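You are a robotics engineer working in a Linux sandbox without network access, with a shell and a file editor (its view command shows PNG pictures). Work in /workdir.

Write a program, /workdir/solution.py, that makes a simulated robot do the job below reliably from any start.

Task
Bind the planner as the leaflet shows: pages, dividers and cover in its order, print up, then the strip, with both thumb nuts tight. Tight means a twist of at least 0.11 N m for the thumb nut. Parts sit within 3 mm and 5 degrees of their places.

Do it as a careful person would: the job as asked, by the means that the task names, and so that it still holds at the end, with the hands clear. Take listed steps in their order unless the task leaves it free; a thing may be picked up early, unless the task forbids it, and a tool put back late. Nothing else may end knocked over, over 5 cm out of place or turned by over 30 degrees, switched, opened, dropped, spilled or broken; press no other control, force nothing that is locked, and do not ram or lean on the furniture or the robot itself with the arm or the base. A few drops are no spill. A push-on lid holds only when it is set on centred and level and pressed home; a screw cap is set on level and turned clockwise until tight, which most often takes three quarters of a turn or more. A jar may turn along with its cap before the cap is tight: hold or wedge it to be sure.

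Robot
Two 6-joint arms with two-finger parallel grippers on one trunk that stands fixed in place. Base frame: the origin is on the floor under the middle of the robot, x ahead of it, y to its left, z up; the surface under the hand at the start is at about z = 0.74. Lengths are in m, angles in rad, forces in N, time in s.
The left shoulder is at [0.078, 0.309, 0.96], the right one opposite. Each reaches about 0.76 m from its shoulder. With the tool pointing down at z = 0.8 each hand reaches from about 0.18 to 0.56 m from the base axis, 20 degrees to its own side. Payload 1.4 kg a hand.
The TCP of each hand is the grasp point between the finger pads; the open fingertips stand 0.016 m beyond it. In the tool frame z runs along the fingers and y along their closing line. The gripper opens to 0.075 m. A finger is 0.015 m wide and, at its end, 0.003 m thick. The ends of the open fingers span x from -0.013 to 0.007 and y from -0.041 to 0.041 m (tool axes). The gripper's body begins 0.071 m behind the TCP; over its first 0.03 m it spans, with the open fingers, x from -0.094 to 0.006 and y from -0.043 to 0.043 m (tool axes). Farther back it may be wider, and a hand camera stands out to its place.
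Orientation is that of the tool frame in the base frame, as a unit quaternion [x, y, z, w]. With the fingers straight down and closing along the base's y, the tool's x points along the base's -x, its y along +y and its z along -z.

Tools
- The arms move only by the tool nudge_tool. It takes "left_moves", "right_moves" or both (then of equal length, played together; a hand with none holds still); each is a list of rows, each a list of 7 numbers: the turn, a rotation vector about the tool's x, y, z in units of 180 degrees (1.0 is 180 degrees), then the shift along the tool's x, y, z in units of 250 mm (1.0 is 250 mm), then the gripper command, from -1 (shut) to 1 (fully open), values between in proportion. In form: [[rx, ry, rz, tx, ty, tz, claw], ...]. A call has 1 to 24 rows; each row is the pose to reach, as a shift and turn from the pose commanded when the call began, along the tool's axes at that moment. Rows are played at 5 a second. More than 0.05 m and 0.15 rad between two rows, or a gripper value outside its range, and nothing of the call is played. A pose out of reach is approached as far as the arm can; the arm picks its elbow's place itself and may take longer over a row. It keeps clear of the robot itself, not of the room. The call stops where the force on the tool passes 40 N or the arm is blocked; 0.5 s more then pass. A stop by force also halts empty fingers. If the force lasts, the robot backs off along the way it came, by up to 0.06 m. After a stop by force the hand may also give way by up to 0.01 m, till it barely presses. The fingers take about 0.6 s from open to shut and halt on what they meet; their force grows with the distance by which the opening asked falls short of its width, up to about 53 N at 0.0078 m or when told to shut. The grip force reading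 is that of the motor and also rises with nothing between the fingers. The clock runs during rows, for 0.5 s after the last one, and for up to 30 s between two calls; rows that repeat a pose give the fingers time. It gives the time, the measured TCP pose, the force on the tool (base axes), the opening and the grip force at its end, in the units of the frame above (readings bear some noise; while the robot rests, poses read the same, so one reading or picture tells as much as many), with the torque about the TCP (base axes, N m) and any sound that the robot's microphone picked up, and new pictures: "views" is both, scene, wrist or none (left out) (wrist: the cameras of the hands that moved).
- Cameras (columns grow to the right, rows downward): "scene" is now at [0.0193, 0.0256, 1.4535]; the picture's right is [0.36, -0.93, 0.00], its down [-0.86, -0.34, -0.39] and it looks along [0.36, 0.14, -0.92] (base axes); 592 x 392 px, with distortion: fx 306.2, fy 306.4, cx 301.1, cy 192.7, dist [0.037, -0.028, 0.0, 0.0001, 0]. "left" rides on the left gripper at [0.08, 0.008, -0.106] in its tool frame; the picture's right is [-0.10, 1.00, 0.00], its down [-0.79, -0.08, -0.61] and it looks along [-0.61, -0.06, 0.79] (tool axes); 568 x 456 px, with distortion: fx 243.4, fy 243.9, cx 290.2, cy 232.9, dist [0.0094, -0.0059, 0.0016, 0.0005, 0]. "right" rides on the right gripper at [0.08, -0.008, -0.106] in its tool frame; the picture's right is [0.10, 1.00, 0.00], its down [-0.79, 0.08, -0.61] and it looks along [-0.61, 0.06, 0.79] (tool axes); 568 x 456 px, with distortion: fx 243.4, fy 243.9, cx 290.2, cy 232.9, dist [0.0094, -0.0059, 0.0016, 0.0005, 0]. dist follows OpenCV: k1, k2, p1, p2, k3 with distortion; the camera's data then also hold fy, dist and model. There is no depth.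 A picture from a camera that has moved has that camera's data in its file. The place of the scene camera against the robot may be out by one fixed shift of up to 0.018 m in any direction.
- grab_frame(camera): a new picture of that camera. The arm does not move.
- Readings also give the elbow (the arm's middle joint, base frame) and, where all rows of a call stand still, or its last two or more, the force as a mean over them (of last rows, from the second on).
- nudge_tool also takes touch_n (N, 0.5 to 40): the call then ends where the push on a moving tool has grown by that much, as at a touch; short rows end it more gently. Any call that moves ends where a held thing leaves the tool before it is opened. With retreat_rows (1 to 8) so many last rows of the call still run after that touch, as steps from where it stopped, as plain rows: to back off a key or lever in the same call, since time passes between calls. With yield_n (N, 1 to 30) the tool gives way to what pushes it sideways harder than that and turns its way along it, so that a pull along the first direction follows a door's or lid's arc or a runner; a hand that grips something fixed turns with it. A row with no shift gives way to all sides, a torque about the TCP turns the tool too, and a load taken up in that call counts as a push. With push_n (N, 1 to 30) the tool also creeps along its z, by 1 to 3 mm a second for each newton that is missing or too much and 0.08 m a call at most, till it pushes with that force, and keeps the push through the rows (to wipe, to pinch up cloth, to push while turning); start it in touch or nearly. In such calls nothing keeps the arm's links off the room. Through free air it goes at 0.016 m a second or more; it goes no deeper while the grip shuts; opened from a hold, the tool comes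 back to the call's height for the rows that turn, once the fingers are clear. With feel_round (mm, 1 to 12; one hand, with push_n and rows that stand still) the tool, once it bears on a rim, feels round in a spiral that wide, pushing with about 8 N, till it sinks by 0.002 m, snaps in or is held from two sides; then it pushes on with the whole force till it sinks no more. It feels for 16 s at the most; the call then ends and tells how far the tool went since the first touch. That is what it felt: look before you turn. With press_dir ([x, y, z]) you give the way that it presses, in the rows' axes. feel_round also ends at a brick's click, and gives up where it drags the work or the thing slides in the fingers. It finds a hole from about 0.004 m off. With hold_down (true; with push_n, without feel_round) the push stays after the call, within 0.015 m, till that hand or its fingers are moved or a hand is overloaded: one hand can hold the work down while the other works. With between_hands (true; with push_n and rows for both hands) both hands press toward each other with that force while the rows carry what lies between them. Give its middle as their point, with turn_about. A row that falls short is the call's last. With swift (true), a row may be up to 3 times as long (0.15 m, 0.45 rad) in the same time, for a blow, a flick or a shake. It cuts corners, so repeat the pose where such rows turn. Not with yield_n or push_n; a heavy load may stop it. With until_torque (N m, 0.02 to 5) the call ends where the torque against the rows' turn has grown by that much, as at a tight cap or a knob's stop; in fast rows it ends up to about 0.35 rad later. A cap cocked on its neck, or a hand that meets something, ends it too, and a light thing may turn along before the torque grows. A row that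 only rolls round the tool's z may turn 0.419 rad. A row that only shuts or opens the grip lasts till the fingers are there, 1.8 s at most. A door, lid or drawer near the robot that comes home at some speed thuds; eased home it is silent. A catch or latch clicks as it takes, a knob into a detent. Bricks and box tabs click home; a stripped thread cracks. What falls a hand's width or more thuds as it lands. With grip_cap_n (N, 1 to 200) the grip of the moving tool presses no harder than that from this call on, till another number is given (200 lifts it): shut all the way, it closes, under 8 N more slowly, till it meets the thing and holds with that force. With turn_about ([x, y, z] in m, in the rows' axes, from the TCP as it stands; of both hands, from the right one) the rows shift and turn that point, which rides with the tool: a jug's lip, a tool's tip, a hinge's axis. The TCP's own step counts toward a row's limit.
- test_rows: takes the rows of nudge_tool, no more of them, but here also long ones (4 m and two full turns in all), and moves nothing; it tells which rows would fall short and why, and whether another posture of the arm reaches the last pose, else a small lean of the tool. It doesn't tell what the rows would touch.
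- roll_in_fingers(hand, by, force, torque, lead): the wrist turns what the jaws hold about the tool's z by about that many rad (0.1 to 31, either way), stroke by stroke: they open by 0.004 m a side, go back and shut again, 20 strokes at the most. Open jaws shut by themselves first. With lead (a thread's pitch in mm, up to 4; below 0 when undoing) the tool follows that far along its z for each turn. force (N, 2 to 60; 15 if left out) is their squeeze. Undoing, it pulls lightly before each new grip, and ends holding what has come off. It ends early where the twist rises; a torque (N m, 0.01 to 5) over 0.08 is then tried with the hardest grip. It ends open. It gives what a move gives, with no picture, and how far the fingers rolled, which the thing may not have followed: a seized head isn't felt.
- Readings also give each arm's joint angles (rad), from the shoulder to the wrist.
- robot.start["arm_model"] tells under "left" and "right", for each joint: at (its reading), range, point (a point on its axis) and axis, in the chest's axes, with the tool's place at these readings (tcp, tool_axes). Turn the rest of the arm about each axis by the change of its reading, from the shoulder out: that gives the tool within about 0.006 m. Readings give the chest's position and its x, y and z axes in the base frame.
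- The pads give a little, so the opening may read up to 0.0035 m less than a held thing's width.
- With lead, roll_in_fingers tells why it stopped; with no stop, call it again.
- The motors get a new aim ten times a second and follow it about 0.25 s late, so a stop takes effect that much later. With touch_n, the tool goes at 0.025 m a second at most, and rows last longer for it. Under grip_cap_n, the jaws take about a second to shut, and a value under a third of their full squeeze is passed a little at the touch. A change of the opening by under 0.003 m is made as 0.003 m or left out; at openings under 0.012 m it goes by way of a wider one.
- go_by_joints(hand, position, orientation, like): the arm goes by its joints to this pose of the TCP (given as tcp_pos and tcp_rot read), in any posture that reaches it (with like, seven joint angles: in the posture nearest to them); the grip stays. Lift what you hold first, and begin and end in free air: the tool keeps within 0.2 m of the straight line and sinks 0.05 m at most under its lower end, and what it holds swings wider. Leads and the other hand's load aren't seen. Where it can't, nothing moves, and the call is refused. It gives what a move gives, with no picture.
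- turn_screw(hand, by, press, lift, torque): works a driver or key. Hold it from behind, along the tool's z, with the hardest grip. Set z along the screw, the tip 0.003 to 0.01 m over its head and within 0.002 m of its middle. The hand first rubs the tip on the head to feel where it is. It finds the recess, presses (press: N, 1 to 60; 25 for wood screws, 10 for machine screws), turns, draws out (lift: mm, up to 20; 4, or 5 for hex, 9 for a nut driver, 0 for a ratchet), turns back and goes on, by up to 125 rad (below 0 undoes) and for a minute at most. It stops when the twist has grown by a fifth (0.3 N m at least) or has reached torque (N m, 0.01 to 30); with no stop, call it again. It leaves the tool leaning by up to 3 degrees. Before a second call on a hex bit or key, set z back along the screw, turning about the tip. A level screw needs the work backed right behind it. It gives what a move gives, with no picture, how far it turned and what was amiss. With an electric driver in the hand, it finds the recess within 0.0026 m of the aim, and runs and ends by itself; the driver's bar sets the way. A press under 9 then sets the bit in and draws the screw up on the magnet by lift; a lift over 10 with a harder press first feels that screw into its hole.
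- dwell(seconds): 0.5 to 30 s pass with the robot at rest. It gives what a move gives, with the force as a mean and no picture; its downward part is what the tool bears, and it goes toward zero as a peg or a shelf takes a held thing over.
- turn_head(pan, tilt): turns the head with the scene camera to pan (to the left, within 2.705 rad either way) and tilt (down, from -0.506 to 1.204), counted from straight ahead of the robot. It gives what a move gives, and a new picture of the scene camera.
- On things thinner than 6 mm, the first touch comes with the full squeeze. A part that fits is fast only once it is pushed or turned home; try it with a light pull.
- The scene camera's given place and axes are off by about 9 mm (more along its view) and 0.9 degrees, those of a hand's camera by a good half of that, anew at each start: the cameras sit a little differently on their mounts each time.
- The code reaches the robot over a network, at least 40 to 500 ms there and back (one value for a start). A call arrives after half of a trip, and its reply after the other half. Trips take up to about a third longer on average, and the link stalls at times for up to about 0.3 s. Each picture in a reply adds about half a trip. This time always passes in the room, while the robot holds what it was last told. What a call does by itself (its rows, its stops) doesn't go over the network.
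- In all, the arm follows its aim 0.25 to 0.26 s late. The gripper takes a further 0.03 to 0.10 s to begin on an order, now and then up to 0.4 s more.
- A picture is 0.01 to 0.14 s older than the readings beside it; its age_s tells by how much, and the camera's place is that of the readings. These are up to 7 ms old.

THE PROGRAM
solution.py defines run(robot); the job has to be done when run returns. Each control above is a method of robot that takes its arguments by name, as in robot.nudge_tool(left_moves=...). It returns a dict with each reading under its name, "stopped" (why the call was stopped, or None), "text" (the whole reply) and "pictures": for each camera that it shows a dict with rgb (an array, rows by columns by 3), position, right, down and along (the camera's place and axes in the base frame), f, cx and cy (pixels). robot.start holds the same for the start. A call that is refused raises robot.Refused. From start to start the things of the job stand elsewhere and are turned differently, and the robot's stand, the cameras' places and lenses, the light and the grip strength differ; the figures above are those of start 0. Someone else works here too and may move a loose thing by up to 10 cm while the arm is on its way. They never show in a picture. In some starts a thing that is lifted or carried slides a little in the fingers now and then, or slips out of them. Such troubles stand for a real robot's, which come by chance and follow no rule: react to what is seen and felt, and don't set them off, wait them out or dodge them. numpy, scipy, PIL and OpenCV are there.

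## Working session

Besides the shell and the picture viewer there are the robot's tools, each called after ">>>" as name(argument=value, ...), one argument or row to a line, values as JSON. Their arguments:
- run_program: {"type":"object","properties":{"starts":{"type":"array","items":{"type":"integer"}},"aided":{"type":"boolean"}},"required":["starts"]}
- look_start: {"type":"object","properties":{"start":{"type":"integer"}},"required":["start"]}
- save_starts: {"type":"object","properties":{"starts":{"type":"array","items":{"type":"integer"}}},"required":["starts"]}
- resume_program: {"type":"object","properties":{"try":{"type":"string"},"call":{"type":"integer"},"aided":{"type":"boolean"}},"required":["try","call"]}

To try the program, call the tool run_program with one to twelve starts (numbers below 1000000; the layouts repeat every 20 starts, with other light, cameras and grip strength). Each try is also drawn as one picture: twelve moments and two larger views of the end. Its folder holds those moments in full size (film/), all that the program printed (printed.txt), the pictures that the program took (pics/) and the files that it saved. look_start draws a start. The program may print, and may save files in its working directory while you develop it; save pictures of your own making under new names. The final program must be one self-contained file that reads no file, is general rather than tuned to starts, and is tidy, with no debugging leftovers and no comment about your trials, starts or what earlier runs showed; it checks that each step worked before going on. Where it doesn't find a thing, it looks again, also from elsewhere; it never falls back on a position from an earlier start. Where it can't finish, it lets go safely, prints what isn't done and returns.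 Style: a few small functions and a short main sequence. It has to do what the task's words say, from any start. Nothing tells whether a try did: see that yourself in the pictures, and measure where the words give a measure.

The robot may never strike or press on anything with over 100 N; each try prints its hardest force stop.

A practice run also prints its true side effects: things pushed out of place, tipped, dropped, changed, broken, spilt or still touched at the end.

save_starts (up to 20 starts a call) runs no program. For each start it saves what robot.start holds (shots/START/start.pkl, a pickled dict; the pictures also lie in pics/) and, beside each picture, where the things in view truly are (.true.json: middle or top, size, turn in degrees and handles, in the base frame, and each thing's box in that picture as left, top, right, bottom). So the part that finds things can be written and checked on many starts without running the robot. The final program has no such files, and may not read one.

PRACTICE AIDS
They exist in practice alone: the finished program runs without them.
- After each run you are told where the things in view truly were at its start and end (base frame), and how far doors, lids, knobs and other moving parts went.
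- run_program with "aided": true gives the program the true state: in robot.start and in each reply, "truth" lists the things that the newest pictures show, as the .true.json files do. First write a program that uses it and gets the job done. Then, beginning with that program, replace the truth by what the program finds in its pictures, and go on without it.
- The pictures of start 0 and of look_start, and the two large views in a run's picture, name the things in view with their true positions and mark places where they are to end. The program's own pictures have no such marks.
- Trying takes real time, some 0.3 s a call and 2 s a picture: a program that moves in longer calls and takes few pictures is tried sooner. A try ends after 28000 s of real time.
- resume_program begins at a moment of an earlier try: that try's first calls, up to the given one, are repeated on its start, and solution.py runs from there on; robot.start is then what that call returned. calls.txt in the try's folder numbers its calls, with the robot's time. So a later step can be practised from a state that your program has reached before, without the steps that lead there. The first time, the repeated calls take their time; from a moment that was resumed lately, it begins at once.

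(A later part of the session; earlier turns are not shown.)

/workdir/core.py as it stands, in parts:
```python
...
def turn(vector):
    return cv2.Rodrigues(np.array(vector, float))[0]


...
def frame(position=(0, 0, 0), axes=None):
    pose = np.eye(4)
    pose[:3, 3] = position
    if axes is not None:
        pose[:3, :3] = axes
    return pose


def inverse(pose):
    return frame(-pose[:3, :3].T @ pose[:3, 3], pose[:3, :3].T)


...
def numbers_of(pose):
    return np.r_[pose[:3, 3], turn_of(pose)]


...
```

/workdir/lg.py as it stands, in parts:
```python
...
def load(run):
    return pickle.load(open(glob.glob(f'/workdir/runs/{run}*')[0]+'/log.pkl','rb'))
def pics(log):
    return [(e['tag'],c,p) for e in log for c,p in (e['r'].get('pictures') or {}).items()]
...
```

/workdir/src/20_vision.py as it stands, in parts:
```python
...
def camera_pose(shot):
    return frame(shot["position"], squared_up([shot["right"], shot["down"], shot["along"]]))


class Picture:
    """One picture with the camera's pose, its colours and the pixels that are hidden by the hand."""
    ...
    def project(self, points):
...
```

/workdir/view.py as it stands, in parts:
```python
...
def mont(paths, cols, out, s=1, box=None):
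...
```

```bash
cd /workdir && cat src/20_vision.py && cat build.py && cat t1.py && cat lg.py && cat view.py
```

```text
# ---------------------------------------------------------------- pictures

def camera_pose(shot):
    return frame(shot["position"], squared_up([shot["right"], shot["down"], shot["along"]]))


class Picture:
    """One picture with the camera's pose, its colours and the pixels that are hidden by the hand."""

    def __init__(self, shot, pose, white=None):
        self.rgb, self.pose = shot["rgb"].astype(np.float32), pose
        self.focal, self.middle = np.array([shot["f"], shot["fy"]]), np.array([shot["cx"], shot["cy"]])
        self.lens = np.array(shot["dist"], float)
        self.free = np.ones(self.rgb.shape[:2], np.float32)
        self.white = white

    def project(self, points):
        p = apply(inverse(self.pose), points)
        depth = np.maximum(p[..., 2], 1e-3)
        x, y = p[..., 0] / depth, p[..., 1] / depth
        k1, k2, p1, p2, k3 = self.lens
        r = np.minimum(x * x + y * y, 2.5)
        gain = 1 + r * (k1 + r * (k2 + r * k3))
        bent = [x * gain + 2 * p1 * x * y + p2 * (r + 2 * x * x), y * gain + p1 * (r + 2 * y * y) + 2 * p2 * x * y]
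        return np.stack(bent, -1) * self.focal + self.middle

    def hide(self, corners, margin=3):
        hull = cv2.convexHull(np.clip(self.project(corners), -3000, 3000).round().astype(np.int32))
        cv2.fillConvexPoly(self.free, hull, 0)
        cv2.polylines(self.free, [hull], True, 0, 2 * margin)

    def find_white(self):
        """The colour of the table cloth in this picture."""
        pixels = self.project(grid(np.array([0.45, 0.15]), 0.6, 0.005, TABLE) * (0.35, 1, 1) + (0.3, 0, 0))
        rgb = sample(self.rgb, pixels)[sample(self.free, pixels) > 0.9]
        rgb = rgb[rgb.max(1) < 250]
        return np.median(rgb[rgb.min(1) >= np.percentile(rgb.min(1), 80)], 0)

    def tints(self):
        log = np.log(cv2.GaussianBlur(self.rgb, (0, 0), 0.7) / self.white + 0.03)
        return np.dstack([log[..., 0] - log[..., 1], log[..., 2] - log[..., 1], log.max(2)])

    def likeness(self, tint):
        """For each pixel, from 0 to 1, how much it looks like that tint rather than any other."""
        tints = self.tints()
        odds = {name: np.exp(-np.linalg.norm((tints - np.float32(t)) * np.float32((25, 25, 5)), axis=2)) + 1e-12
                for name, t in TINTS.items()}
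        total = sum(odds.values()) + 1e-5
        if tint != "wood":
            return odds[tint] / total
        brownish = (odds["wood"] + odds["brown"]) / total
        around = cv2.blur(brownish * tints[..., 2], (61, 61)) / (cv2.blur(brownish, (61, 61)) + 1e-3)
        return brownish * np.clip(0.55 + 2.5 * (tints[..., 2] - around), 0.3, 1)


def sample(image, pixels):
    places = np.clip(pixels, -9, 2000).astype(np.float32).reshape(len(pixels), -1, 2)
    return cv2.remap(image, places, None, cv2.INTER_LINEAR).reshape(pixels.shape[:-1] + image.shape[2:])


def grid(middle, radius, spacing, z):
    ticks = np.arange(-radius, radius, spacing)
    x, y = np.meshgrid(middle[0] + ticks, middle[1] + ticks)
    return np.dstack([x, y, np.full_like(x, z)])


def outline_kernel(part, yaw, spacing):
    """Weights that add up a part's face and take off the band around it."""
    half = int(0.092 / spacing)
    x, y = np.meshgrid(*[np.arange(-half, half + 1) * spacing] * 2)
    along, across = x * np.cos(yaw) + y * np.sin(yaw), y * np.cos(yaw) - x * np.sin(yaw)
    beyond = np.maximum(abs(along) - LENGTH / 2, abs(across) - part.width / 2)
    face, band = beyond < 0, (beyond > 0.002) & (beyond < 0.010)
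    return np.float32(face / face.sum()), np.float32(band / band.sum())


def find_shapes(picture, part, middle, radius, z, count=1):
    """The best places (score, level pose) for the part's outline within a radius; either way round."""
    spacing = 0.002
    points = grid(middle, radius + 0.09, spacing, z)
    pixels = picture.project(points)
    free = sample(picture.free, pixels)
    evidence = (sample(picture.likeness(part.tint), pixels) - 0.5) * free
    yaws = np.radians(np.arange(0, 180, 4))
    scores = np.array([cv2.filter2D(evidence, -1, np.subtract(*outline_kernel(part, yaw, spacing)),
                                    borderType=cv2.BORDER_CONSTANT) for yaw in yaws])
    scores[:, np.linalg.norm(points[..., :2] - middle, axis=2) > radius] = -1
    found = []
    for _ in range(count):
        k, row, column = np.unravel_index(scores.argmax(), scores.shape)
        found.append((float(scores[k, row, column]), flat(*points[row, column], yaws[k])))
        scores[:, np.linalg.norm(points - points[row, column], axis=2) < 0.05] = -1
    return found


def rim(part):
    """Points on the edge of the part's top face, and the outward direction at each."""
    x, y = LENGTH / 2 - CORNER, part.width / 2 - CORNER
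    rows = [(u, s * y, 0, s) for s in (1, -1) for u in np.linspace(-x, x, 40)]
    rows += [(s * x, v, s, 0) for s in (1, -1) for v in np.linspace(-y, y, int(part.width / 0.0025))]
    rows += [(s * x, t * y, s * np.cos(a), t * np.sin(a))
             for s in (1, -1) for t in (1, -1) for a in (0.3, 0.65, 0.95, 1.3)]
    rows = np.array(rows)
    normals = np.c_[rows[:, 2:], np.zeros(len(rows))]
    return np.c_[rows[:, :2], np.zeros(len(rows))] + CORNER * normals, normals


def holes(part):
    return np.array([(s * HOLE_X, part.hole_y, 0) for s in (-1, 1)])


def circle(count):
    angles = np.arange(count) * 2 * np.pi / count
    return np.c_[np.cos(angles), np.sin(angles), np.zeros(count)]


def hole_rims(part):
    ring = circle(16)
    return np.vstack([hole + HOLE_RADIUS * ring for hole in holes(part)]), np.vstack([-ring, -ring])


def find_edges(picture, image, pose, points, normals, reach):
    """Looks across each edge point for the steepest change nearby; gives its pixel, direction and strength."""
    pixels = picture.project(apply(pose, points))
    tangent = picture.project(apply(pose, points + 1e-3 * np.cross((0, 0, 1), normals))) - pixels
    tangent /= np.linalg.norm(tangent, axis=1)[:, None] + 1e-9
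    out = tangent[:, ::-1] * (1, -1)
    out *= np.sign(((picture.project(apply(pose, points + 1e-3 * normals)) - pixels) * out).sum(1))[:, None]
    ticks = np.arange(-reach - 2, reach + 2.01, 0.25)
    line = pixels[:, None] + ticks[:, None] * out[:, None]
    profile = sum(sample(image, line + k * tangent[:, None]) for k in (-0.7, 0, 0.7)) / 3
    slope = 4 * gaussian_filter1d(profile, 2.0, axis=1, order=1)
    steep = np.linalg.norm(slope, axis=2) if slope.ndim == 3 else np.maximum(-slope, 0)
    steep *= sample(picture.free, line) > 0.99
    peak = (steep >= np.roll(steep, 1, 1)) & (steep > np.roll(steep, -1, 1)) & (abs(ticks) <= reach)
    k = np.clip((steep * peak * np.exp(-(ticks / reach) ** 2)).argmax(1), 1, len(ticks) - 2)
    before, here, after = (steep[np.arange(len(k)), k + d] for d in (-1, 0, 1))
    shift = ticks[k] + 0.25 * np.clip(0.5 * (before - after) / np.minimum(before - 2 * here + after, -1e-6), -1, 1)
    seen = sample(picture.free, pixels) > 0.99
    return pixels + shift[:, None] * out, out, here * (before > 0) * (after > 0) * peak.any(1) * seen


def settle(picture, pose, expected, spread, points, pixels, out, weights, slack):
    """The pose that puts the points on the found edges, held toward the expected pose within the spread."""
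    def misses(p):
        return ((picture.project(apply(p, points)) - pixels) * out).sum(1)

    for _ in range(5):
        miss = misses(pose)
        slopes = np.array([misses(pose @ step_of(1e-5 * e)) - miss for e in np.eye(6)]).T / 1e-5
        trust = weights / (1 + (miss / slack) ** 2) / (0.6 + slack) ** 2
        pull = numbers_of(inverse(pose) @ expected) / np.square(spread)
        normal = slopes.T @ (slopes * trust[:, None]) + np.diag(1 / np.square(spread))
        pose = pose @ step_of(np.linalg.solve(normal, pull - slopes.T @ (trust * miss)))
    return pose, misses(pose)


def spreads(side, height, tilt, yaw):
    return np.array([side, side, height, tilt, tilt, yaw])


def fit_part(picture, part, expected, spread, reaches=(12, 6, 3), punched=False):
    """Fits the part's edges near the expected pose. Gives the pose and the share of seen edge points that agree."""
    pose, likeness = expected, picture.likeness(part.tint)
    points, normals = rim(part)
    for reach in reaches:
        facing = ((apply(inverse(pose), picture.pose[:3, 3]) - points) * normals).sum(1) > 0
        shape = points - np.outer(facing, (0, 0, part.thick))
        pixels, out, strength = find_edges(picture, likeness, pose, shape, normals, reach)
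        pose, _ = settle(picture, pose, expected, spread, shape, pixels, out, 1.0 * (strength > 0.06), reach / 4)
    if punched:
        points, normals = (np.vstack(pair) for pair in zip((points, normals), hole_rims(part)))
    for reach in (2.5, 1.5):
        facing = ((apply(inverse(pose), picture.pose[:3, 3]) - points) * normals).sum(1) > 0
        top, foot = (picture.project(apply(pose, points - (0, 0, z))) for z in (0, part.thick))
        pixels, out, _ = find_edges(picture, picture.rgb, pose, points, normals, reach)
        flank = facing * abs(((foot - top) * out).sum(1))
        shape = points - np.outer((flank > 0) & (flank < 2.5), (0, 0, part.thick / 2))
        pixels, out, strength = find_edges(picture, picture.rgb, pose, shape, normals, reach)
        weights = (strength > 4) / (1 + np.minimum(flank, 2))
        pose, miss = settle(picture, pose, expected, spread, shape, pixels, out, weights, 0.35)
    seen = sample(picture.free, top) > 0.99
    return pose, ((abs(miss) < 0.8) & (strength > 4)).sum() / max(seen.sum(), 20)


def right_way_round(picture, part, pose, post=0.0):
    """The pose or its half turn, whichever shows the holes (or posts that high) where they belong."""
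    marks = []
    for candidate in (pose, pose @ HALF_TURN):
        spots = np.array([hole + (0, 0, z) for hole in holes(part) for z in np.linspace(0, 0.7 * post, 6)])
        pixels, beside = (picture.project(apply(candidate, spots + (0, y, 0))) for y in (0, -0.007))
        around = sample(picture.rgb, beside)
        change = np.linalg.norm(sample(picture.rgb, pixels) - around, axis=1) / (np.linalg.norm(around, axis=1) + 1)
        marks.append(np.mean(change * sample(picture.free, pixels) * sample(picture.free, beside)))
    return (pose if marks[0] >= marks[1] else pose @ HALF_TURN), abs(marks[0] - marks[1])


def box(pose, part, grow=0.0):
    """The corners of the part at that pose."""
    halves = (LENGTH / 2 + grow, part.width / 2 + grow)
    return apply(pose, [(x * halves[0], y * halves[1], z) for x in (1, -1) for y in (1, -1) for z in (0, -part.thick)])


def finger_corners(side, opening):
    """The corners of one finger in the hand's frame."""
    rows = [(0.006, 0, 0), (0.006, 0.003, 0), (-0.004, 0, 0), (-0.004, 0.003, 0), (-0.05, 0, -0.048),
            (-0.09, 0, -0.08), (0.006, 0, -0.085), (0.006, 0.032, -0.072), (-0.05, 0.032, -0.072)]
    return (np.array(rows) + (0, opening / 2, 0)) * (1, side, 1)


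PALM = np.array([(x, y, z) for x in (0.008, -0.094) for y in (0.075, -0.075) for z in (-0.082, -0.125)])
import glob,sys
src=''.join(open(f).read() for f in sorted(glob.glob('/workdir/src/*.py')))
open('/workdir/core.py','w').write(src)
if len(sys.argv)>1:
    if sys.argv[1]=='final': open('/workdir/solution.py','w').write(src)
    else: open('/workdir/solution.py','w').write(src+'\n\n'+open('/workdir/devwrap.py').read()+'\n\n'+open(sys.argv[1]).read()+'\n\nrun = logged(run)\n')
from core import *; from lg import *; import json,time
np.set_printoptions(precision=4, suppress=True, linewidth=160)
parts={'green page block':Part('gP','pale green',.008),'green divider':Part('gD','green',.002),'yellow page block':Part('yP','pale yellow',.008),'yellow divider':Part('yD','yellow',.002),'pink page block':Part('pP','pale pink',.008),'pink divider':Part('pD','pink',.002),'planner front cover':Part('fc','purple',.002),'planner back cover':Part('bc','purple',.0025),'binding strip':Part('st','wood',.005,.018,0)}
if __name__=='__main__':
  for s in range(20):
    d=pickle.load(open(f'shots/{s}/start.pkl','rb'))
    tr={t['name']:t for t in json.load(open(f'shots/{s}/pics/000_scene.true.json'))['things']}
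    p=d['pictures']['scene']; pic=Picture(p,camera_pose(p)); pic.white=pic.find_white()
    out=[]; t0=time.time()
    for n,part in parts.items():
        t=tr[n]
        F=find_shapes(pic,part,np.array([.45,.2]),.6,.755,3)
        e=[np.linalg.norm(f[1][:2,3]-t['centre'][:2]) for f in F]; k=int(np.argmin(e))
        out.append('%s %d:%.2f/%.2f e%2.0f'%(part.name,k,F[k][0],max(f[0] for i,f in enumerate(F) if i!=k and not(part.tint=='purple' and i<2)),e[k]*1000))
    print(s,' '.join(out),'%.0fs'%(time.time()-t0))
import sys,pickle,glob,cv2,numpy as np
from view import mont
def load(run):
    return pickle.load(open(glob.glob(f'/workdir/runs/{run}*')[0]+'/log.pkl','rb'))
def pics(log):
    return [(e['tag'],c,p) for e in log for c,p in (e['r'].get('pictures') or {}).items()]
def lab(t,p):
    im=p['rgb'][...,::-1].copy(); cv2.putText(im,str(t),(5,20),0,0.7,(0,0,255),2); return im
if __name__=='__main__':
    st,log=load(sys.argv[1]); P=pics(log)
    if len(sys.argv)>2: P=[P[int(i)] for i in sys.argv[2].split(',')]
    mont([lab(t,p) for t,c,p in P],4 if len(P)>9 else 3,'/workdir/v/b.png',0.8 if len(P)>9 else 1)
import sys, cv2, numpy as np
def crop(path, box, s, out):
    im=cv2.imread(path)
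    if box: im=im[box[1]:box[3], box[0]:box[2]]
    cv2.imwrite(out, cv2.resize(im,None,fx=s,fy=s,interpolation=cv2.INTER_CUBIC))
def mont(paths, cols, out, s=1, box=None):
    ims=[cv2.imread(p) if isinstance(p,str) else p for p in paths]
    if box: ims=[i[box[1]:box[3], box[0]:box[2]] for i in ims]
    ims=[cv2.resize(i,None,fx=s,fy=s,interpolation=cv2.INTER_CUBIC if s>1 else cv2.INTER_AREA) for i in ims]
    h=max(i.shape[0] for i in ims); w=max(i.shape[1] for i in ims)
    rows=(len(ims)+cols-1)//cols
    M=np.zeros((rows*h,cols*w,3),np.uint8)
    for k,i in enumerate(ims):
        M[k//cols*h:k//cols*h+i.shape[0], k%cols*w:k%cols*w+i.shape[1]]=i
    cv2.imwrite(out,M)
```

```bash
cd /workdir && cat solution.py | head -150 && cat dev.py && ls runs && ls runs/008* && cat runs/008*/printed.txt | head -60
```

```text
import sys; sys.path.insert(0,'/workdir')
from dev import *
def run(robot):
    log=[]
    tr = {t['name']: t for t in robot.start['truth']}
    L = Arm(robot,'left',log); R=Arm(robot,'right',log)
    T = down([0.30,0.17,0.83], np.radians(0))
    L.go(T,'init',hold=4,views='wrist')
    for g in (0.5,0,-0.5,-1):
        L.g=g; r=L.go(T,('g',g),hold=6,views='wrist'); print(g,r['left_opening'],r['left_finger_force'])
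    R.go(down([0.33,-0.06,0.87],np.radians(80),np.radians(40)),'obs',hold=4,views='wrist')
    R.go(down([0.33,0.02,0.86],np.radians(90),np.radians(65)),'obs',hold=4,views='both')
    R.go(down([0.33,-0.15,0.90],np.radians(0),0))
    b=tr['planner back cover']; c=np.array(b['centre']); yaw=np.radians(b['yaw']-180)
    L.g=1
    L.go(down([c[0],c[1],0.83],yaw),'above',hold=4,views='wrist')
    r=L.go(down([c[0],c[1],0.775],yaw),'low',hold=4,views='wrist')
    r=L.go(down([c[0],c[1],0.735],yaw),'touch',step=0.005,touch_n=3,views='wrist')
    print(r['text'][:700])
    r=L.robot.nudge_tool(left_moves=[[0,0,0,0,0,0,1]]*4); print(r['text'][:200])
    r=L.robot.nudge_tool(left_moves=[[0,0,0,0,0,0,-1]]*6,grip_cap_n=10,views='wrist'); print(r['text'][:300])
    log.append(dict(h='left',tag='grip',cmd=L.cmd,r=r))
    L.cmd=tcp(r,'left'); L.g=-1
    r=L.go(frame([0,0,0.04])@L.cmd,'lift',hold=4,views='wrist'); print(r['text'][:300], r['truth'][0])
    r=L.go(down([0.30,0.17,0.79],0.3),'carry',hold=4,views='wrist')
    r=L.go(down([0.30,0.17,0.752],0.3),'put',hold=4,views='wrist'); print(r['text'][:300], r['truth'][0])
    L.g=1; L.go(L.cmd,hold=5)
    r=L.go(down([0.30,0.17,0.85],0.3),'up',hold=4,views='wrist')
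    pickle.dump((robot.start,log),open('log.pkl','wb'))
import pickle, numpy as np
from kin import *
np.set_printoptions(precision=4, suppress=True, linewidth=160)
class Arm:
    def __init__(s, robot, h, log):
        s.robot, s.h, s.r, s.log = robot, h, robot.start, log
        s.C = Chain(robot.start['arm_model'][h], np.array(robot.start['chest position']))
        s.cmd = tcp(s.r, h); s.g = 1
    def play(s, Ts, tag=None, views='none', **kw):
        rows = []
        for T in Ts:
            D = inv(s.cmd)@T
            rows.append([float(v) for v in np.r_[logr(D[:3, :3])/np.pi, D[:3, 3]/0.25, s.g]])
        s.r = s.robot.nudge_tool(**{s.h+'_moves': rows}, views=views, **kw)
        s.cmd = Ts[-1]
        s.log.append(dict(h=s.h, tag=tag, cmd=s.cmd, r=s.r))
        if s.r['stopped']: print('STOP', tag, s.r['stopped'])
        return s.r
    def go(s, T, tag=None, hold=0, step=0.03, **kw):
        d = T[:3, 3]-s.cmd[:3, 3]; w = logr(T[:3, :3]@s.cmd[:3, :3].T)
        n = int(max(1, np.ceil(np.linalg.norm(d)/step), np.ceil(np.linalg.norm(w)/0.13)))
        Ts = [frame(s.cmd[:3, 3]+d*k/n, rotv(w*k/n)@s.cmd[:3, :3]) for k in range(1, n+1)]+[T]*hold
        while len(Ts) > 24:
            s.play(Ts[:24]); Ts = Ts[24:]
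        return s.play(Ts, tag, **kw)
def down(p, yaw, pitch=0, roll=0):
    return frame(p, rz(yaw)@rotv([roll, 0, 0])@rotv([0, -pitch, 0])@DOWN)
002_start1
003_start0
004_start1
005_start1
006_start2
007_start2
008_start0
calls.txt
film
film.png
log.pkl
pics
printed.txt
solution.py
0.5 0.0561 0.0
0 0.0381 0.1
-0.5 0.0189 0.1
-1 0.0 41.1
STOP touch stopped in row 9 (left hand): the force on the tool changed by as much as was asked; the commanded pose now lies on the row's line, as far along as the tool got
t: 29.8
left_tcp_pos: [0.4168, 0.1128, 0.7568]
left_tcp_rot: [0.328, 0.945, -0.006, 0.01]
left_wrist_force: [1.2, -1.1, 0.7]
left_torque: [-0.08, 0.07, 0.0]
left_opening: 0.075
left_finger_force: 0.0
left_joint angles: [0.497, 0.885, 0.0, 1.464, 0.771, 1.562, -0.171]
left_elbow: [0.2571, 0.193, 1.127]
right_tcp_pos: [0.3271, -0.1472, 0.9019]
right_tcp_rot: [-0.008, 1.0, 0.009, 0.002]
right_wrist_force: [-0.7, -0.3, 0.4]
right_torque: [0.01, 0.03, 0.02]
right_opening: 0.075
right_finger_force: 0.0
right_joint angles: [0.452, 0.314, 0.0, 1.775, 1.042, 1.557, 0.436]
right_elbow: [0.151, -0.2561, 1.211]
left joints allow a turn about the tool's z of: [1.92, -2.269]
chest position: [-0.0, -0.0, 0
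t: 31.3
left_tcp_pos: [0.4168, 0.1128, 0.7569]
left_tcp_rot: [0.328, 0.945, -0.006, 0.01]
left_wrist_force: [-0.4, 1.3, 0.2]
left_mean force: [0.1, 0.06, 0.67]
left_torque: [-0.04, 0.02, -0.01]
left_o
t: 34.5
left_tcp_pos: [0.4167, 0.1128, 0.7569]
left_tcp_rot: [0.328, 0.945, -0.006, 0.01]
left_wrist_force: [1.0, -0.3, 0.0]
left_mean force: [0.34, -0.12, -0.06]
left_torque: [0.0, -0.02, 0.0]
left_opening: 0.0558
left_finger_force: 10.0
left_joint angles: [0.497, 0.883, 0.0, 1.464, 0.771, 1.562, -
t: 36.4
left_tcp_pos: [0.4111, 0.1164, 0.7833]
left_tcp_rot: [0.328, 0.945, -0.004, -0.004]
left_wrist_force: [0.1, 0.7, -2.5]
left_mean force: [-0.17, 0.03, -1.73]
left_torque: [-0.01, 0.0, 0.02]
left_opening: 0.0558
left_finger_force: 10.2
left_joint angles: [0.497, 0.838, 0.0, 1.44, 0.871, 1.562, {'name': 'planner back cover', 'centre': [0.405, 0.118, 0.789], 'size': [0.15, 0.056, 0.048], 'yaw': 141.0, 'tilt': 1, 'foot_top_z': [0.764, 0.814]}
t: 41.4
left_tcp_pos: [0.2974, 0.1688, 0.7566]
left_tcp_rot: [-0.143, 0.99, -0.001, -0.006]
left_wrist_force: [0.1, 0.3, 3.7]
left_mean force: [-0.07, -0.07, 3.01]
left_torque: [0.09, 0.09, -0.06]
left_opening: 0.0558
left_finger_force: 9.3
left_joint angles: [0.398, 0.499, 0.0, 2.197, 0.454, 1.564, {'name': 'planner back cover', 'centre': [0.291, 0.166, 0.764], 'size': [0.15, 0.056, 0.048], 'yaw': -164.0, 'tilt': 1, 'foot_top_z': [0.74, 0.789]}
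```

View /workdir/start0/pics/000_scene.png

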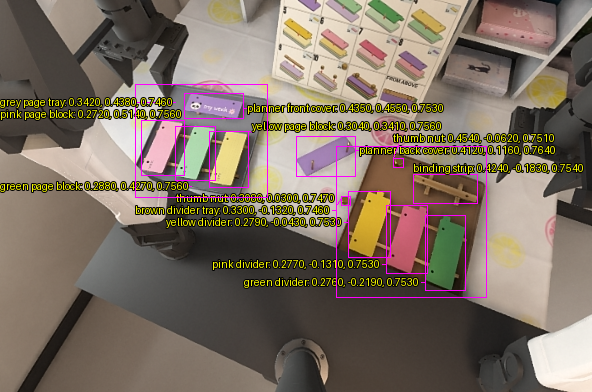

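```bash
cd /workdir && python3 -c "
from lg import *
st,log=load('008')
for i,(t,c,p) in enumerate(pics(log)): print(i,t,c)
print(st.keys()); print(st['pictures']['left'].keys())
" && python3 lg.py 008 0,9,10,12,13,16
```

```text
0 init left
1 ('g', 0.5) left
2 ('g', 0) left
3 ('g', -0.5) left
4 ('g', -1) left
5 obs right
6 obs scene
7 obs right
8 above left
9 low left
10 touch left
11 grip left
12 lift left
13 carry left
14 put left
15 up left
dict_keys(['stopped', 'text', 't', 'left_tcp_pos', 'left_tcp_rot', 'left_wrist_force', 'left_torque', 'left_opening', 'left_finger_force', 'left_joint angles', 'left_elbow', 'right_tcp_pos', 'right_tcp_rot', 'right_wrist_force', 'right_torque', 'right_opening', 'right_finger_force', 'right_joint angles', 'right_elbow', 'chest position', 'chest axes', 'head pan, tilt', 'truth', 'pictures', 'arm_model'])
dict_keys(['position', 'right', 'down', 'along', 'f', 'cx', 'cy', 'fy', 'dist', 'model', 'age_s', 'rgb'])Traceback (most recent call last):
  File "/workdir/lg.py", line 11, in <module>
    if len(sys.argv)>2: P=[P[int(i)] for i in sys.argv[2].split(',')]
                           ~^^^^^^^^
IndexError: list index out of range
```

View /workdir/v/b.png

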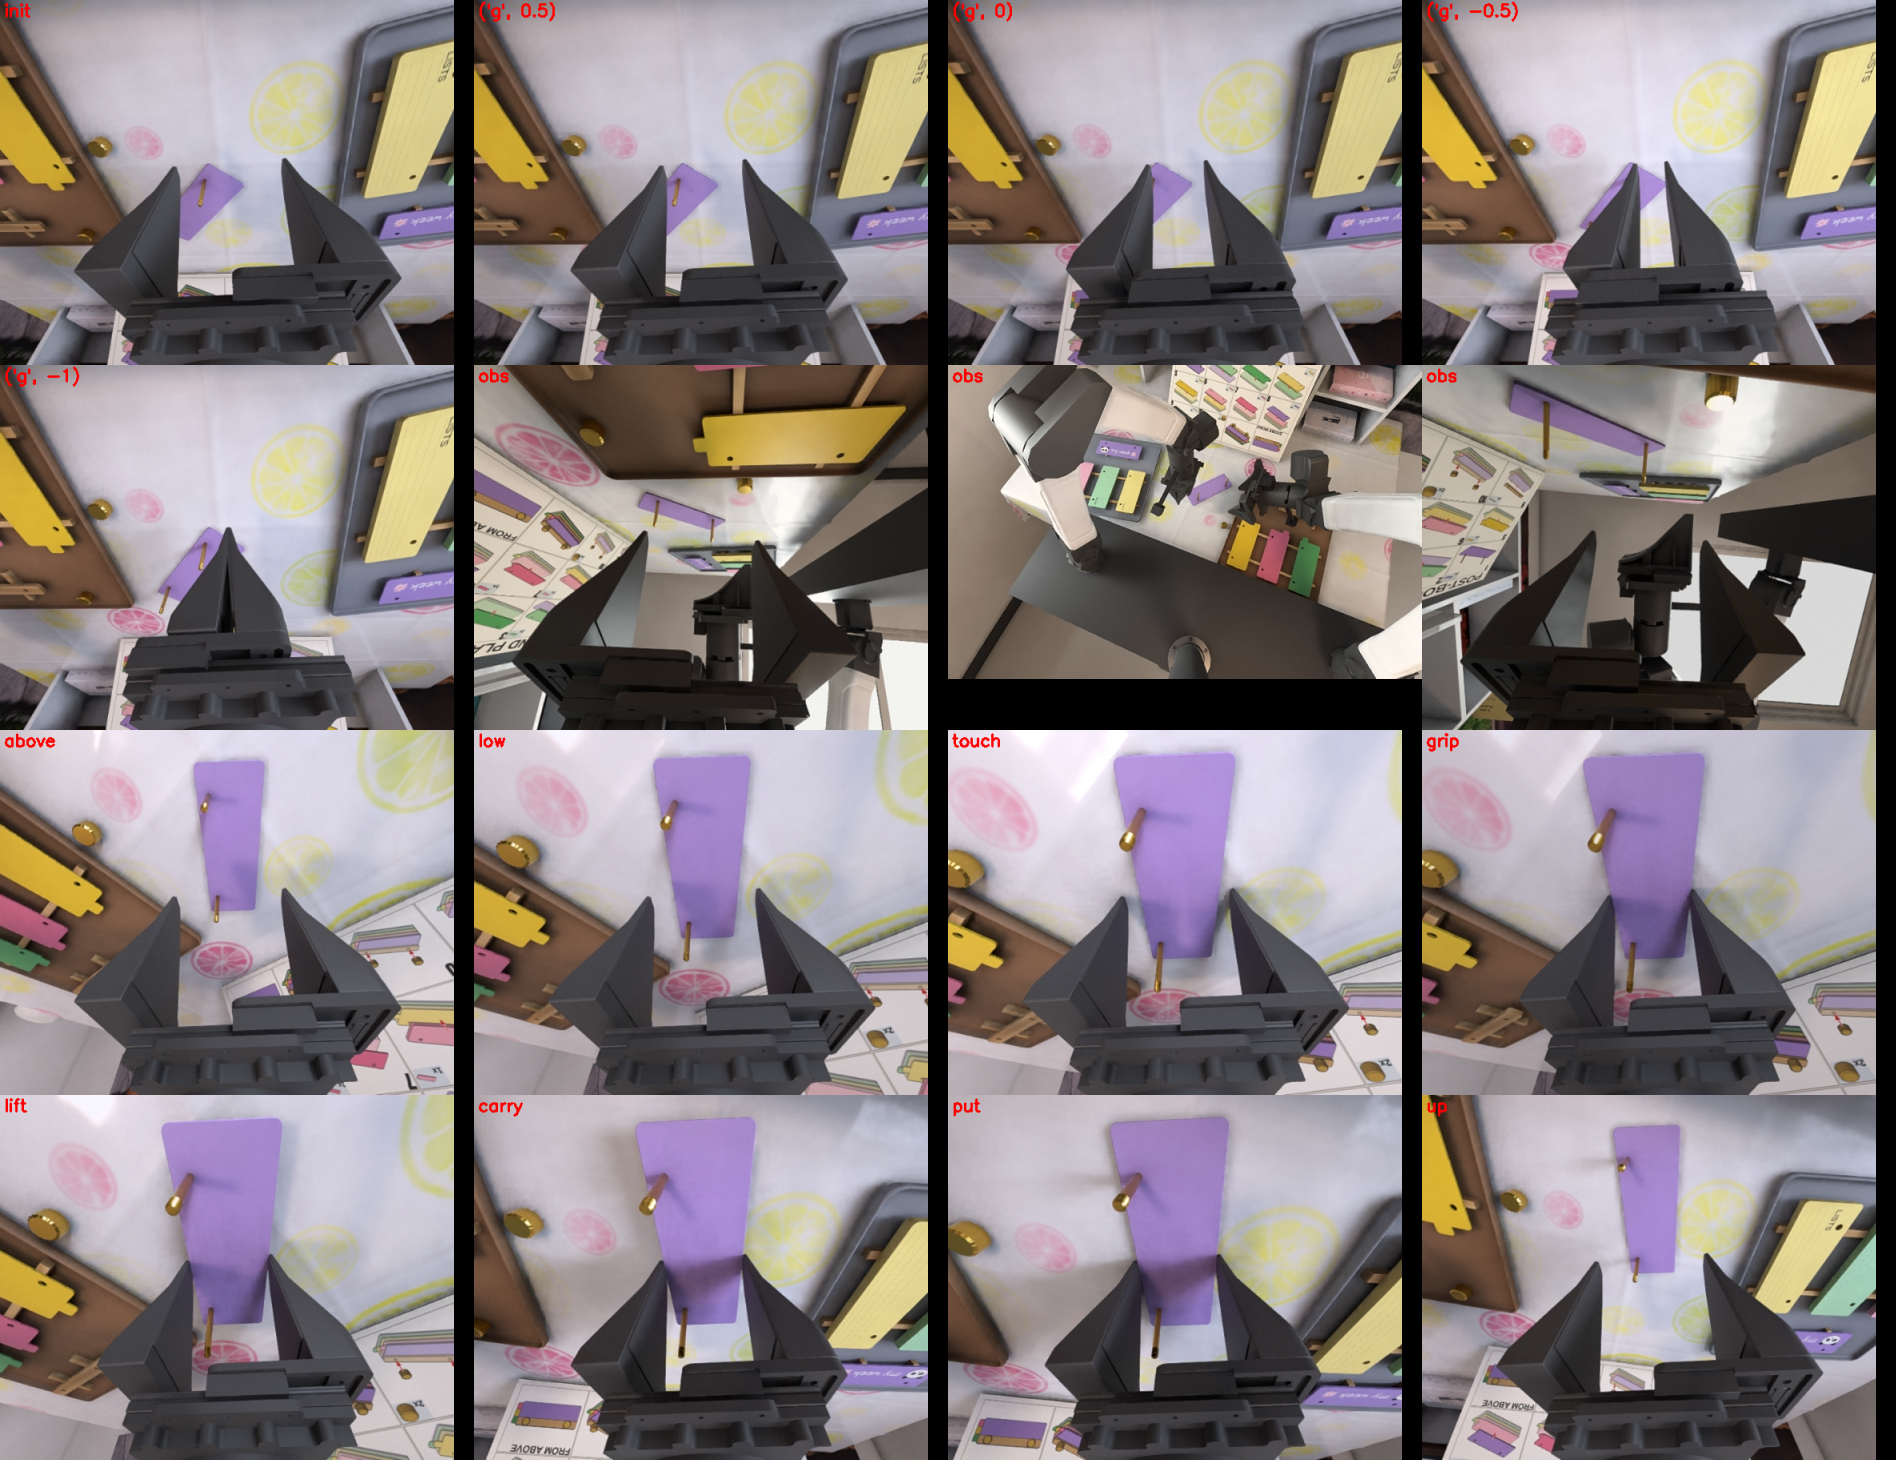

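```bash
cd /workdir && ls runs/008*/pics | head -8 && head -5 runs/008*/calls.txt | cut -c1-200 && cat runs/008*/pics/001_left.json; df -h . | tail -1; python3 -c "
from lg import *
st,log=load('008'); P=pics(log)
m=np.max([P[i][2]['rgb'] for i in (0,8,9,10,15)],0)[...,::-1]
st,log=load('004'); P=pics(log)
m2=np.max([P[i][2]['rgb'] for i in range(0,len(P),8)],0)[...,::-1]
mont([m,m2],1,'v/a.png',5,box=(130,180,450,310))
"
```

```text
000_left.json
000_left.png
000_right.json
000_right.png
000_scene.json
000_scene.png
001_left.json
001_left.png
1 3.6 s nudge_tool
2 5.9 s nudge_tool
3 8.2 s nudge_tool
4 10.5 s nudge_tool
5 12.8 s nudge_tool
{"position": [0.2167, 0.1801, 0.9389], "right": [0.104, 0.9945, -0.0044], "down": [0.7937, -0.0803, 0.6029], "along": [0.5993, -0.0662, -0.7978], "f": 243.4, "cx": 290.2, "cy": 232.9, "fy": 243.9, "dist": [0.0094, -0.0059, 0.0016, 0.0005, 0], "model": "radial", "age_s": 0.031}/dev/vda        252G  1.9G   80G   3% /
```

View /workdir/v/a.png

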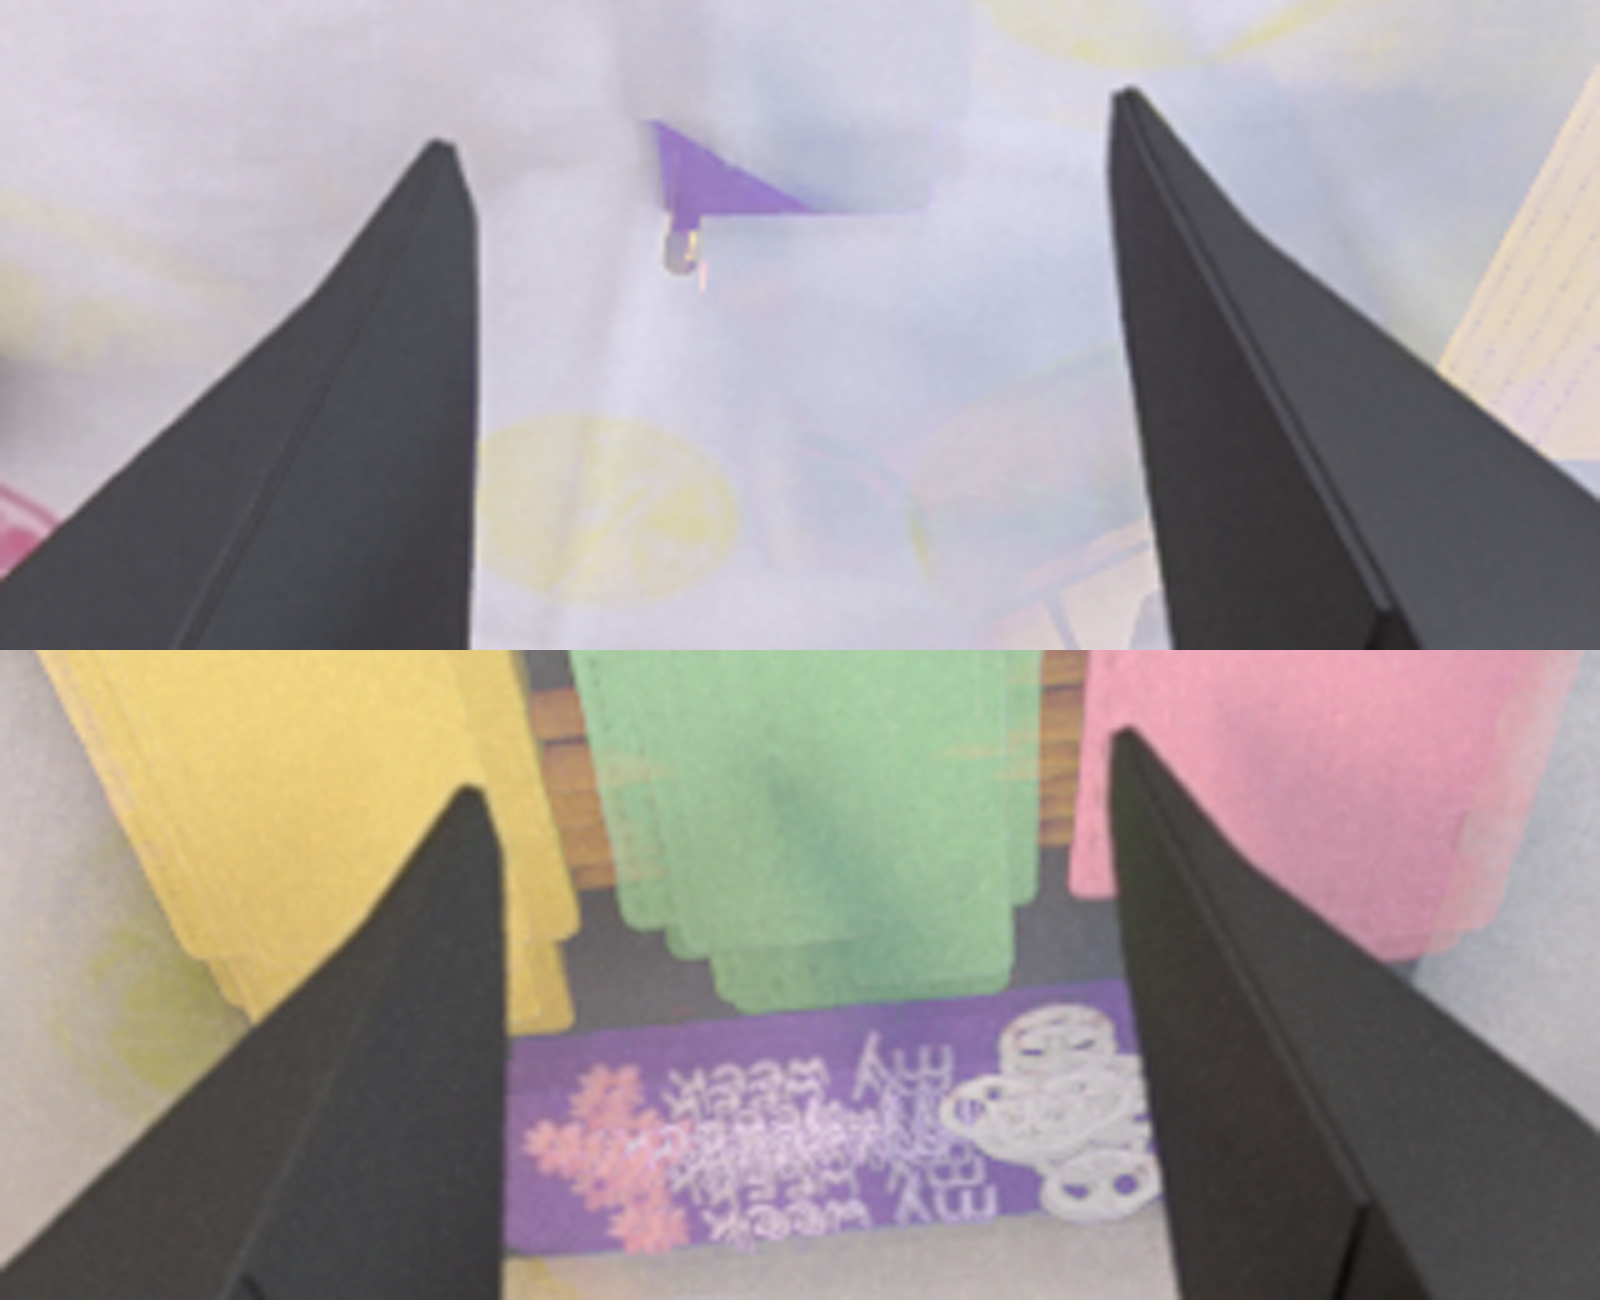

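```bash
cd /workdir && cat >> src/20_vision.py <<'EOF'


def find_tip(brightest, near):
    """The pixel of a dark fingertip that points up in the picture."""
    left, top = (near - 24).astype(int)
    patch = cv2.resize(brightest[top:top + 56, left:left + 48], None, fx=4, fy=4, interpolation=cv2.INTER_CUBIC)
    finger, ground = np.percentile(patch[-40:], 15), np.percentile(patch[:100], 50)
    _, labels = cv2.connectedComponents(np.uint8(patch < 0.5 * (finger + ground)))
    rows, columns = np.nonzero(labels == np.bincount(labels[-1][labels[-1] > 0], minlength=2).argmax())
    return (np.array([columns[rows < rows.min() + 5].mean(), rows.min()]) + 0.5) / 4 - 0.5 + (left, top)
EOF
cat > t2.py <<'EOF'
from core import *; import pickle
np.set_printoptions(precision=2, suppress=True, linewidth=160)
TIP=frame((0,0,.016))
for side in ('left','right'):
  out=[]
  for s in range(20):
    d=pickle.load(open(f'shots/{s}/start.pkl','rb'))
    tool=frame(d[side+'_tcp_pos'],Rotation.from_quat(d[side+'_tcp_rot']).as_matrix())
    p=d['pictures'][side]; eye=inverse(tool@TIP)@camera_pose(p)
    pic=Picture(p,eye); pts=np.array([(.006,y,0) for y in (-.039,.039)])
    near=pic.project(pts); f=np.array([find_tip(pic.rgb.max(2),n) for n in near])
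    def res(x):
        pic.pose=frame(x[:3])@eye@frame(axes=turn((0,0,x[3])))
        return (pic.project(pts)-f).ravel()
    x=least_squares(res,np.zeros(4),x_scale=1e-3).x
    print(side,s,(f-near).ravel(),x*1000,eye[:3,3]*1000); out.append(x*1000)
  print(np.median(out,0),np.std(out,0))
EOF
python3 build.py && python3 t2.py
```

```text
left 0 [-8.44 -2.32 -4.15 -0.88] [ -3.36   3.5    3.32 -13.52] [  79.      6.84 -121.56]
left 1 [  1.23  -5.01  12.37 -25.32] [-12.16  -7.63   6.65 127.93] [  80.4     8.91 -121.77]
left 2 [ -7.53 -24.72  -5.29 -25.24] [-12.94   2.5   -6.55  -3.88] [  80.26    9.02 -121.73]
left 3 [12.36  1.97 -6.8   4.8 ] [ 14.27  -0.69 -19.17  -9.6 ] [  79.12    6.22 -121.93]
left 4 [-12.55  -1.75  -9.1    0.5 ] [ -2.75   6.2    3.08 -18.79] [  78.77    7.2  -121.71]
left 5 [ 11.06 -25.02   7.08 -24.66] [ -8.79  -6.13 -13.19  -6.15] [  78.27    7.31 -122.12]
left 6 [-22.07 -24.84   5.01 -24.62] [-22.44   2.64  13.37 -21.68] [  80.58    7.79 -121.66]
left 7 [ 14.78 -24.55  -3.63   7.21] [   5.7     3.55  -21.07 -260.72] [  78.14    8.76 -121.84]
left 8 [-24.98 -23.29  20.2  -24.43] [-26.65  -0.61  24.36 -20.87] [  79.01    6.77 -121.97]
left 9 [ -7.58 -24.68  20.06 -25.2 ] [-20.23  -4.38  12.02 -16.29] [  75.39    7.84 -117.42]
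left 10 [ -7.09 -24.38   1.19   1.96] [  -9.23    4.73    4.38 -192.72] [  79.36    8.64 -121.92]
left 11 [ 8.13 -7.3   7.98 -7.43] [-2.7  -4.99 -3.02 -0.49] [  80.15    8.13 -122.13]
left 12 [-0.22 -5.96  3.66 -4.95] [ -4.34  -1.21   1.43 -10.98] [  79.5     9.03 -122.01]
left 13 [ -2.43 -10.38  -5.87  -5.43] [ -1.91   3.07  -6.2  -37.79] [  80.32    7.69 -121.75]
left 14 [ 22.28 -20.01 -24.7  -25.37] [ 23.06  -0.6  -75.87  99.51] [  79.78    9.21 -121.47]
left 15 [  2.87 -24.97  -5.49 -24.85] [ -7.34   0.07 -17.56  -1.61] [  79.66    6.89 -121.98]
left 16 [-16.33 -24.63   7.95   6.4 ] [ -14.88    4.26   17.36 -209.74] [  78.92    9.02 -121.68]
left 17 [  2.05 -25.14  -0.47 -24.57] [-10.07  -1.21 -11.4   -8.89] [  78.64    7.64 -121.74]
left 18 [-14.21 -25.06 -15.13 -24.71] [-11.97   7.68  -9.31  -8.66] [  80.32    6.76 -121.62]
left 19 [-12.03 -25.2    1.38  -2.97] [ -12.75    5.04    7.3  -162.31] [  80.46    8.56 -121.64]
[ -9.01   1.28  -0.8  -12.25] [11.4   4.14 20.38 93.56]
right 0 [-11.03   9.97 -16.69   9.86] [ 9.08  7.74 -2.13 -5.56] [  78.7    -7.65 -123.46]
right 1 [  1.76  -7.14  20.24 -25.24] [-15.86  -7.26  10.88 134.39] [  80.12   -8.13 -123.83]
right 2 [-3.01 -1.09  3.73  1.2 ] [ -3.66   0.34   6.15 -12.44] [  80.14   -8.13 -123.67]
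right 3 [  6.74 -24.81   4.67  -2.02] [  -7.04    1.57   -3.27 -166.62] [  78.84   -7.44 -123.16]
right 4 [2.01 6.02 0.73 6.06] [ 3.41 -1.1   1.03 -2.53] [  78.9    -7.28 -123.38]
right 5 [-1.56  0.01  5.01 -4.38] [-4.42 -1.24  4.91 35.89] [  79.01   -7.22 -123.72]
right 6 [-13.65 -25.32   9.58 -24.63] [-20.58   2.61  10.6   14.31] [  79.36   -8.26 -123.24]
right 7 [ 0.01 -3.78  2.58 -4.32] [-3.31 -0.57  0.91  6.59] [  79.71   -7.35 -123.79]
right 8 [ 6.6   0.9  22.35 -8.86] [-9.81 -8.09 12.23 75.61] [  79.01   -7.44 -123.47]
right 9 [  9.89  -4.35  21.55 -24.91] [-12.42 -10.85   6.47 152.66] [  79.77   -7.29 -123.38]
right 10 [  4.33 -24.39  -2.54  -7.95] [  -4.64    3.43  -10.26 -128.74] [  80.13   -7.51 -123.42]
right 11 [ 0.95 -2.03  2.22 -1.52] [-1.64 -0.72  0.61 -2.47] [  79.85   -8.28 -123.04]
right 12 [  1.71  -1.49 -22.19 -24.87] [  8.21   0.54 -33.34 199.66] [  79.9    -7.75 -123.59]
right 13 [ -2.24  -4.77  12.82 -24.5 ] [-13.63  -4.81   8.35 145.49] [  79.62   -8.32 -123.19]
right 14 [  2.14   2.29 -23.89 -24.51] [ 10.63   0.11 -35.13 234.1 ] [  80.35   -7.99 -123.75]
right 15 [-17.7  -24.74  13.13 -25.05] [-23.1    2.61  15.67  23.66] [  79.98   -7.77 -122.66]
right 16 [ 11.4    7.71 -20.75  14.4 ] [ 30.44   2.14 -32.65 -96.06] [  80.27   -7.55 -123.72]
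right 17 [1.36 4.06 2.34 3.21] [ 1.02 -1.28  2.2   6.1 ] [  79.63   -7.31 -123.28]
right 18 [  4.56 -25.37 -21.82 -13.16] [   7.54   10.09  -36.12 -128.36] [  78.69   -8.25 -123.68]
right 19 [-4.29  0.55  4.94  2.88] [ -4.17   0.36   8.75 -11.4 ] [  80.17   -7.99 -123.39]
[-3.92  0.22  1.61  6.34] [ 12.03   4.79  16.6  105.87]
```

```bash
cd /workdir && cat > t3.py <<'EOF'
from core import *; from lg import *
np.set_printoptions(precision=3, suppress=True, linewidth=160)
for run in ('004','005','007','008'):
  st,log=load(run)
  for side in ('left','right'):
    E=[]
    for r in [st]+[e['r'] for e in log]:
        if side in (r.get('pictures') or {}) and side+'_tcp_pos' in r:
            tool=frame(r[side+'_tcp_pos'],Rotation.from_quat(r[side+'_tcp_rot']).as_matrix())
            e=inverse(tool)@camera_pose(r['pictures'][side]); E.append(numbers_of(e)*1000)
    E=np.array(E)
    if len(E)>1: print(run,side,len(E),'first',E[0],'\n   mean',E[1:].mean(0),'sd',E[1:].std(0))
EOF
python3 t3.py
```

```text
004 left 122 first [  80.405    8.91  -105.767 -497.239 -547.026 1601.359] 
   mean [  80.123    8.911 -105.736 -496.574 -546.958 1601.537] sd [0.165 0.17  0.158 0.946 0.827 0.835]
005 left 92 first [  80.405    8.91  -105.767 -497.239 -547.026 1601.359] 
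   mean [  80.149    8.938 -105.758 -496.58  -546.89  1601.312] sd [0.171 0.146 0.157 0.859 0.77  1.012]
007 left 79 first [  80.26     9.021 -105.733 -496.954 -546.198 1603.626] 
   mean [  80.626    8.369 -105.714 -496.711 -546.78  1603.302] sd [0.181 0.167 0.157 0.801 0.783 0.83 ]
008 left 14 first [  78.999    6.842 -105.556 -496.513 -550.137 1602.2  ] 
   mean [  78.808    6.928 -105.828 -496.095 -548.817 1602.984] sd [0.359 0.394 0.089 0.979 0.637 0.548]
008 right 3 first [  78.702   -7.654 -107.458 -534.071 -484.638 1416.648] 
   mean [  78.58    -8.345 -106.55  -531.912 -485.459 1415.284] sd [0.064 0.241 0.017 0.574 0.275 0.347]
```

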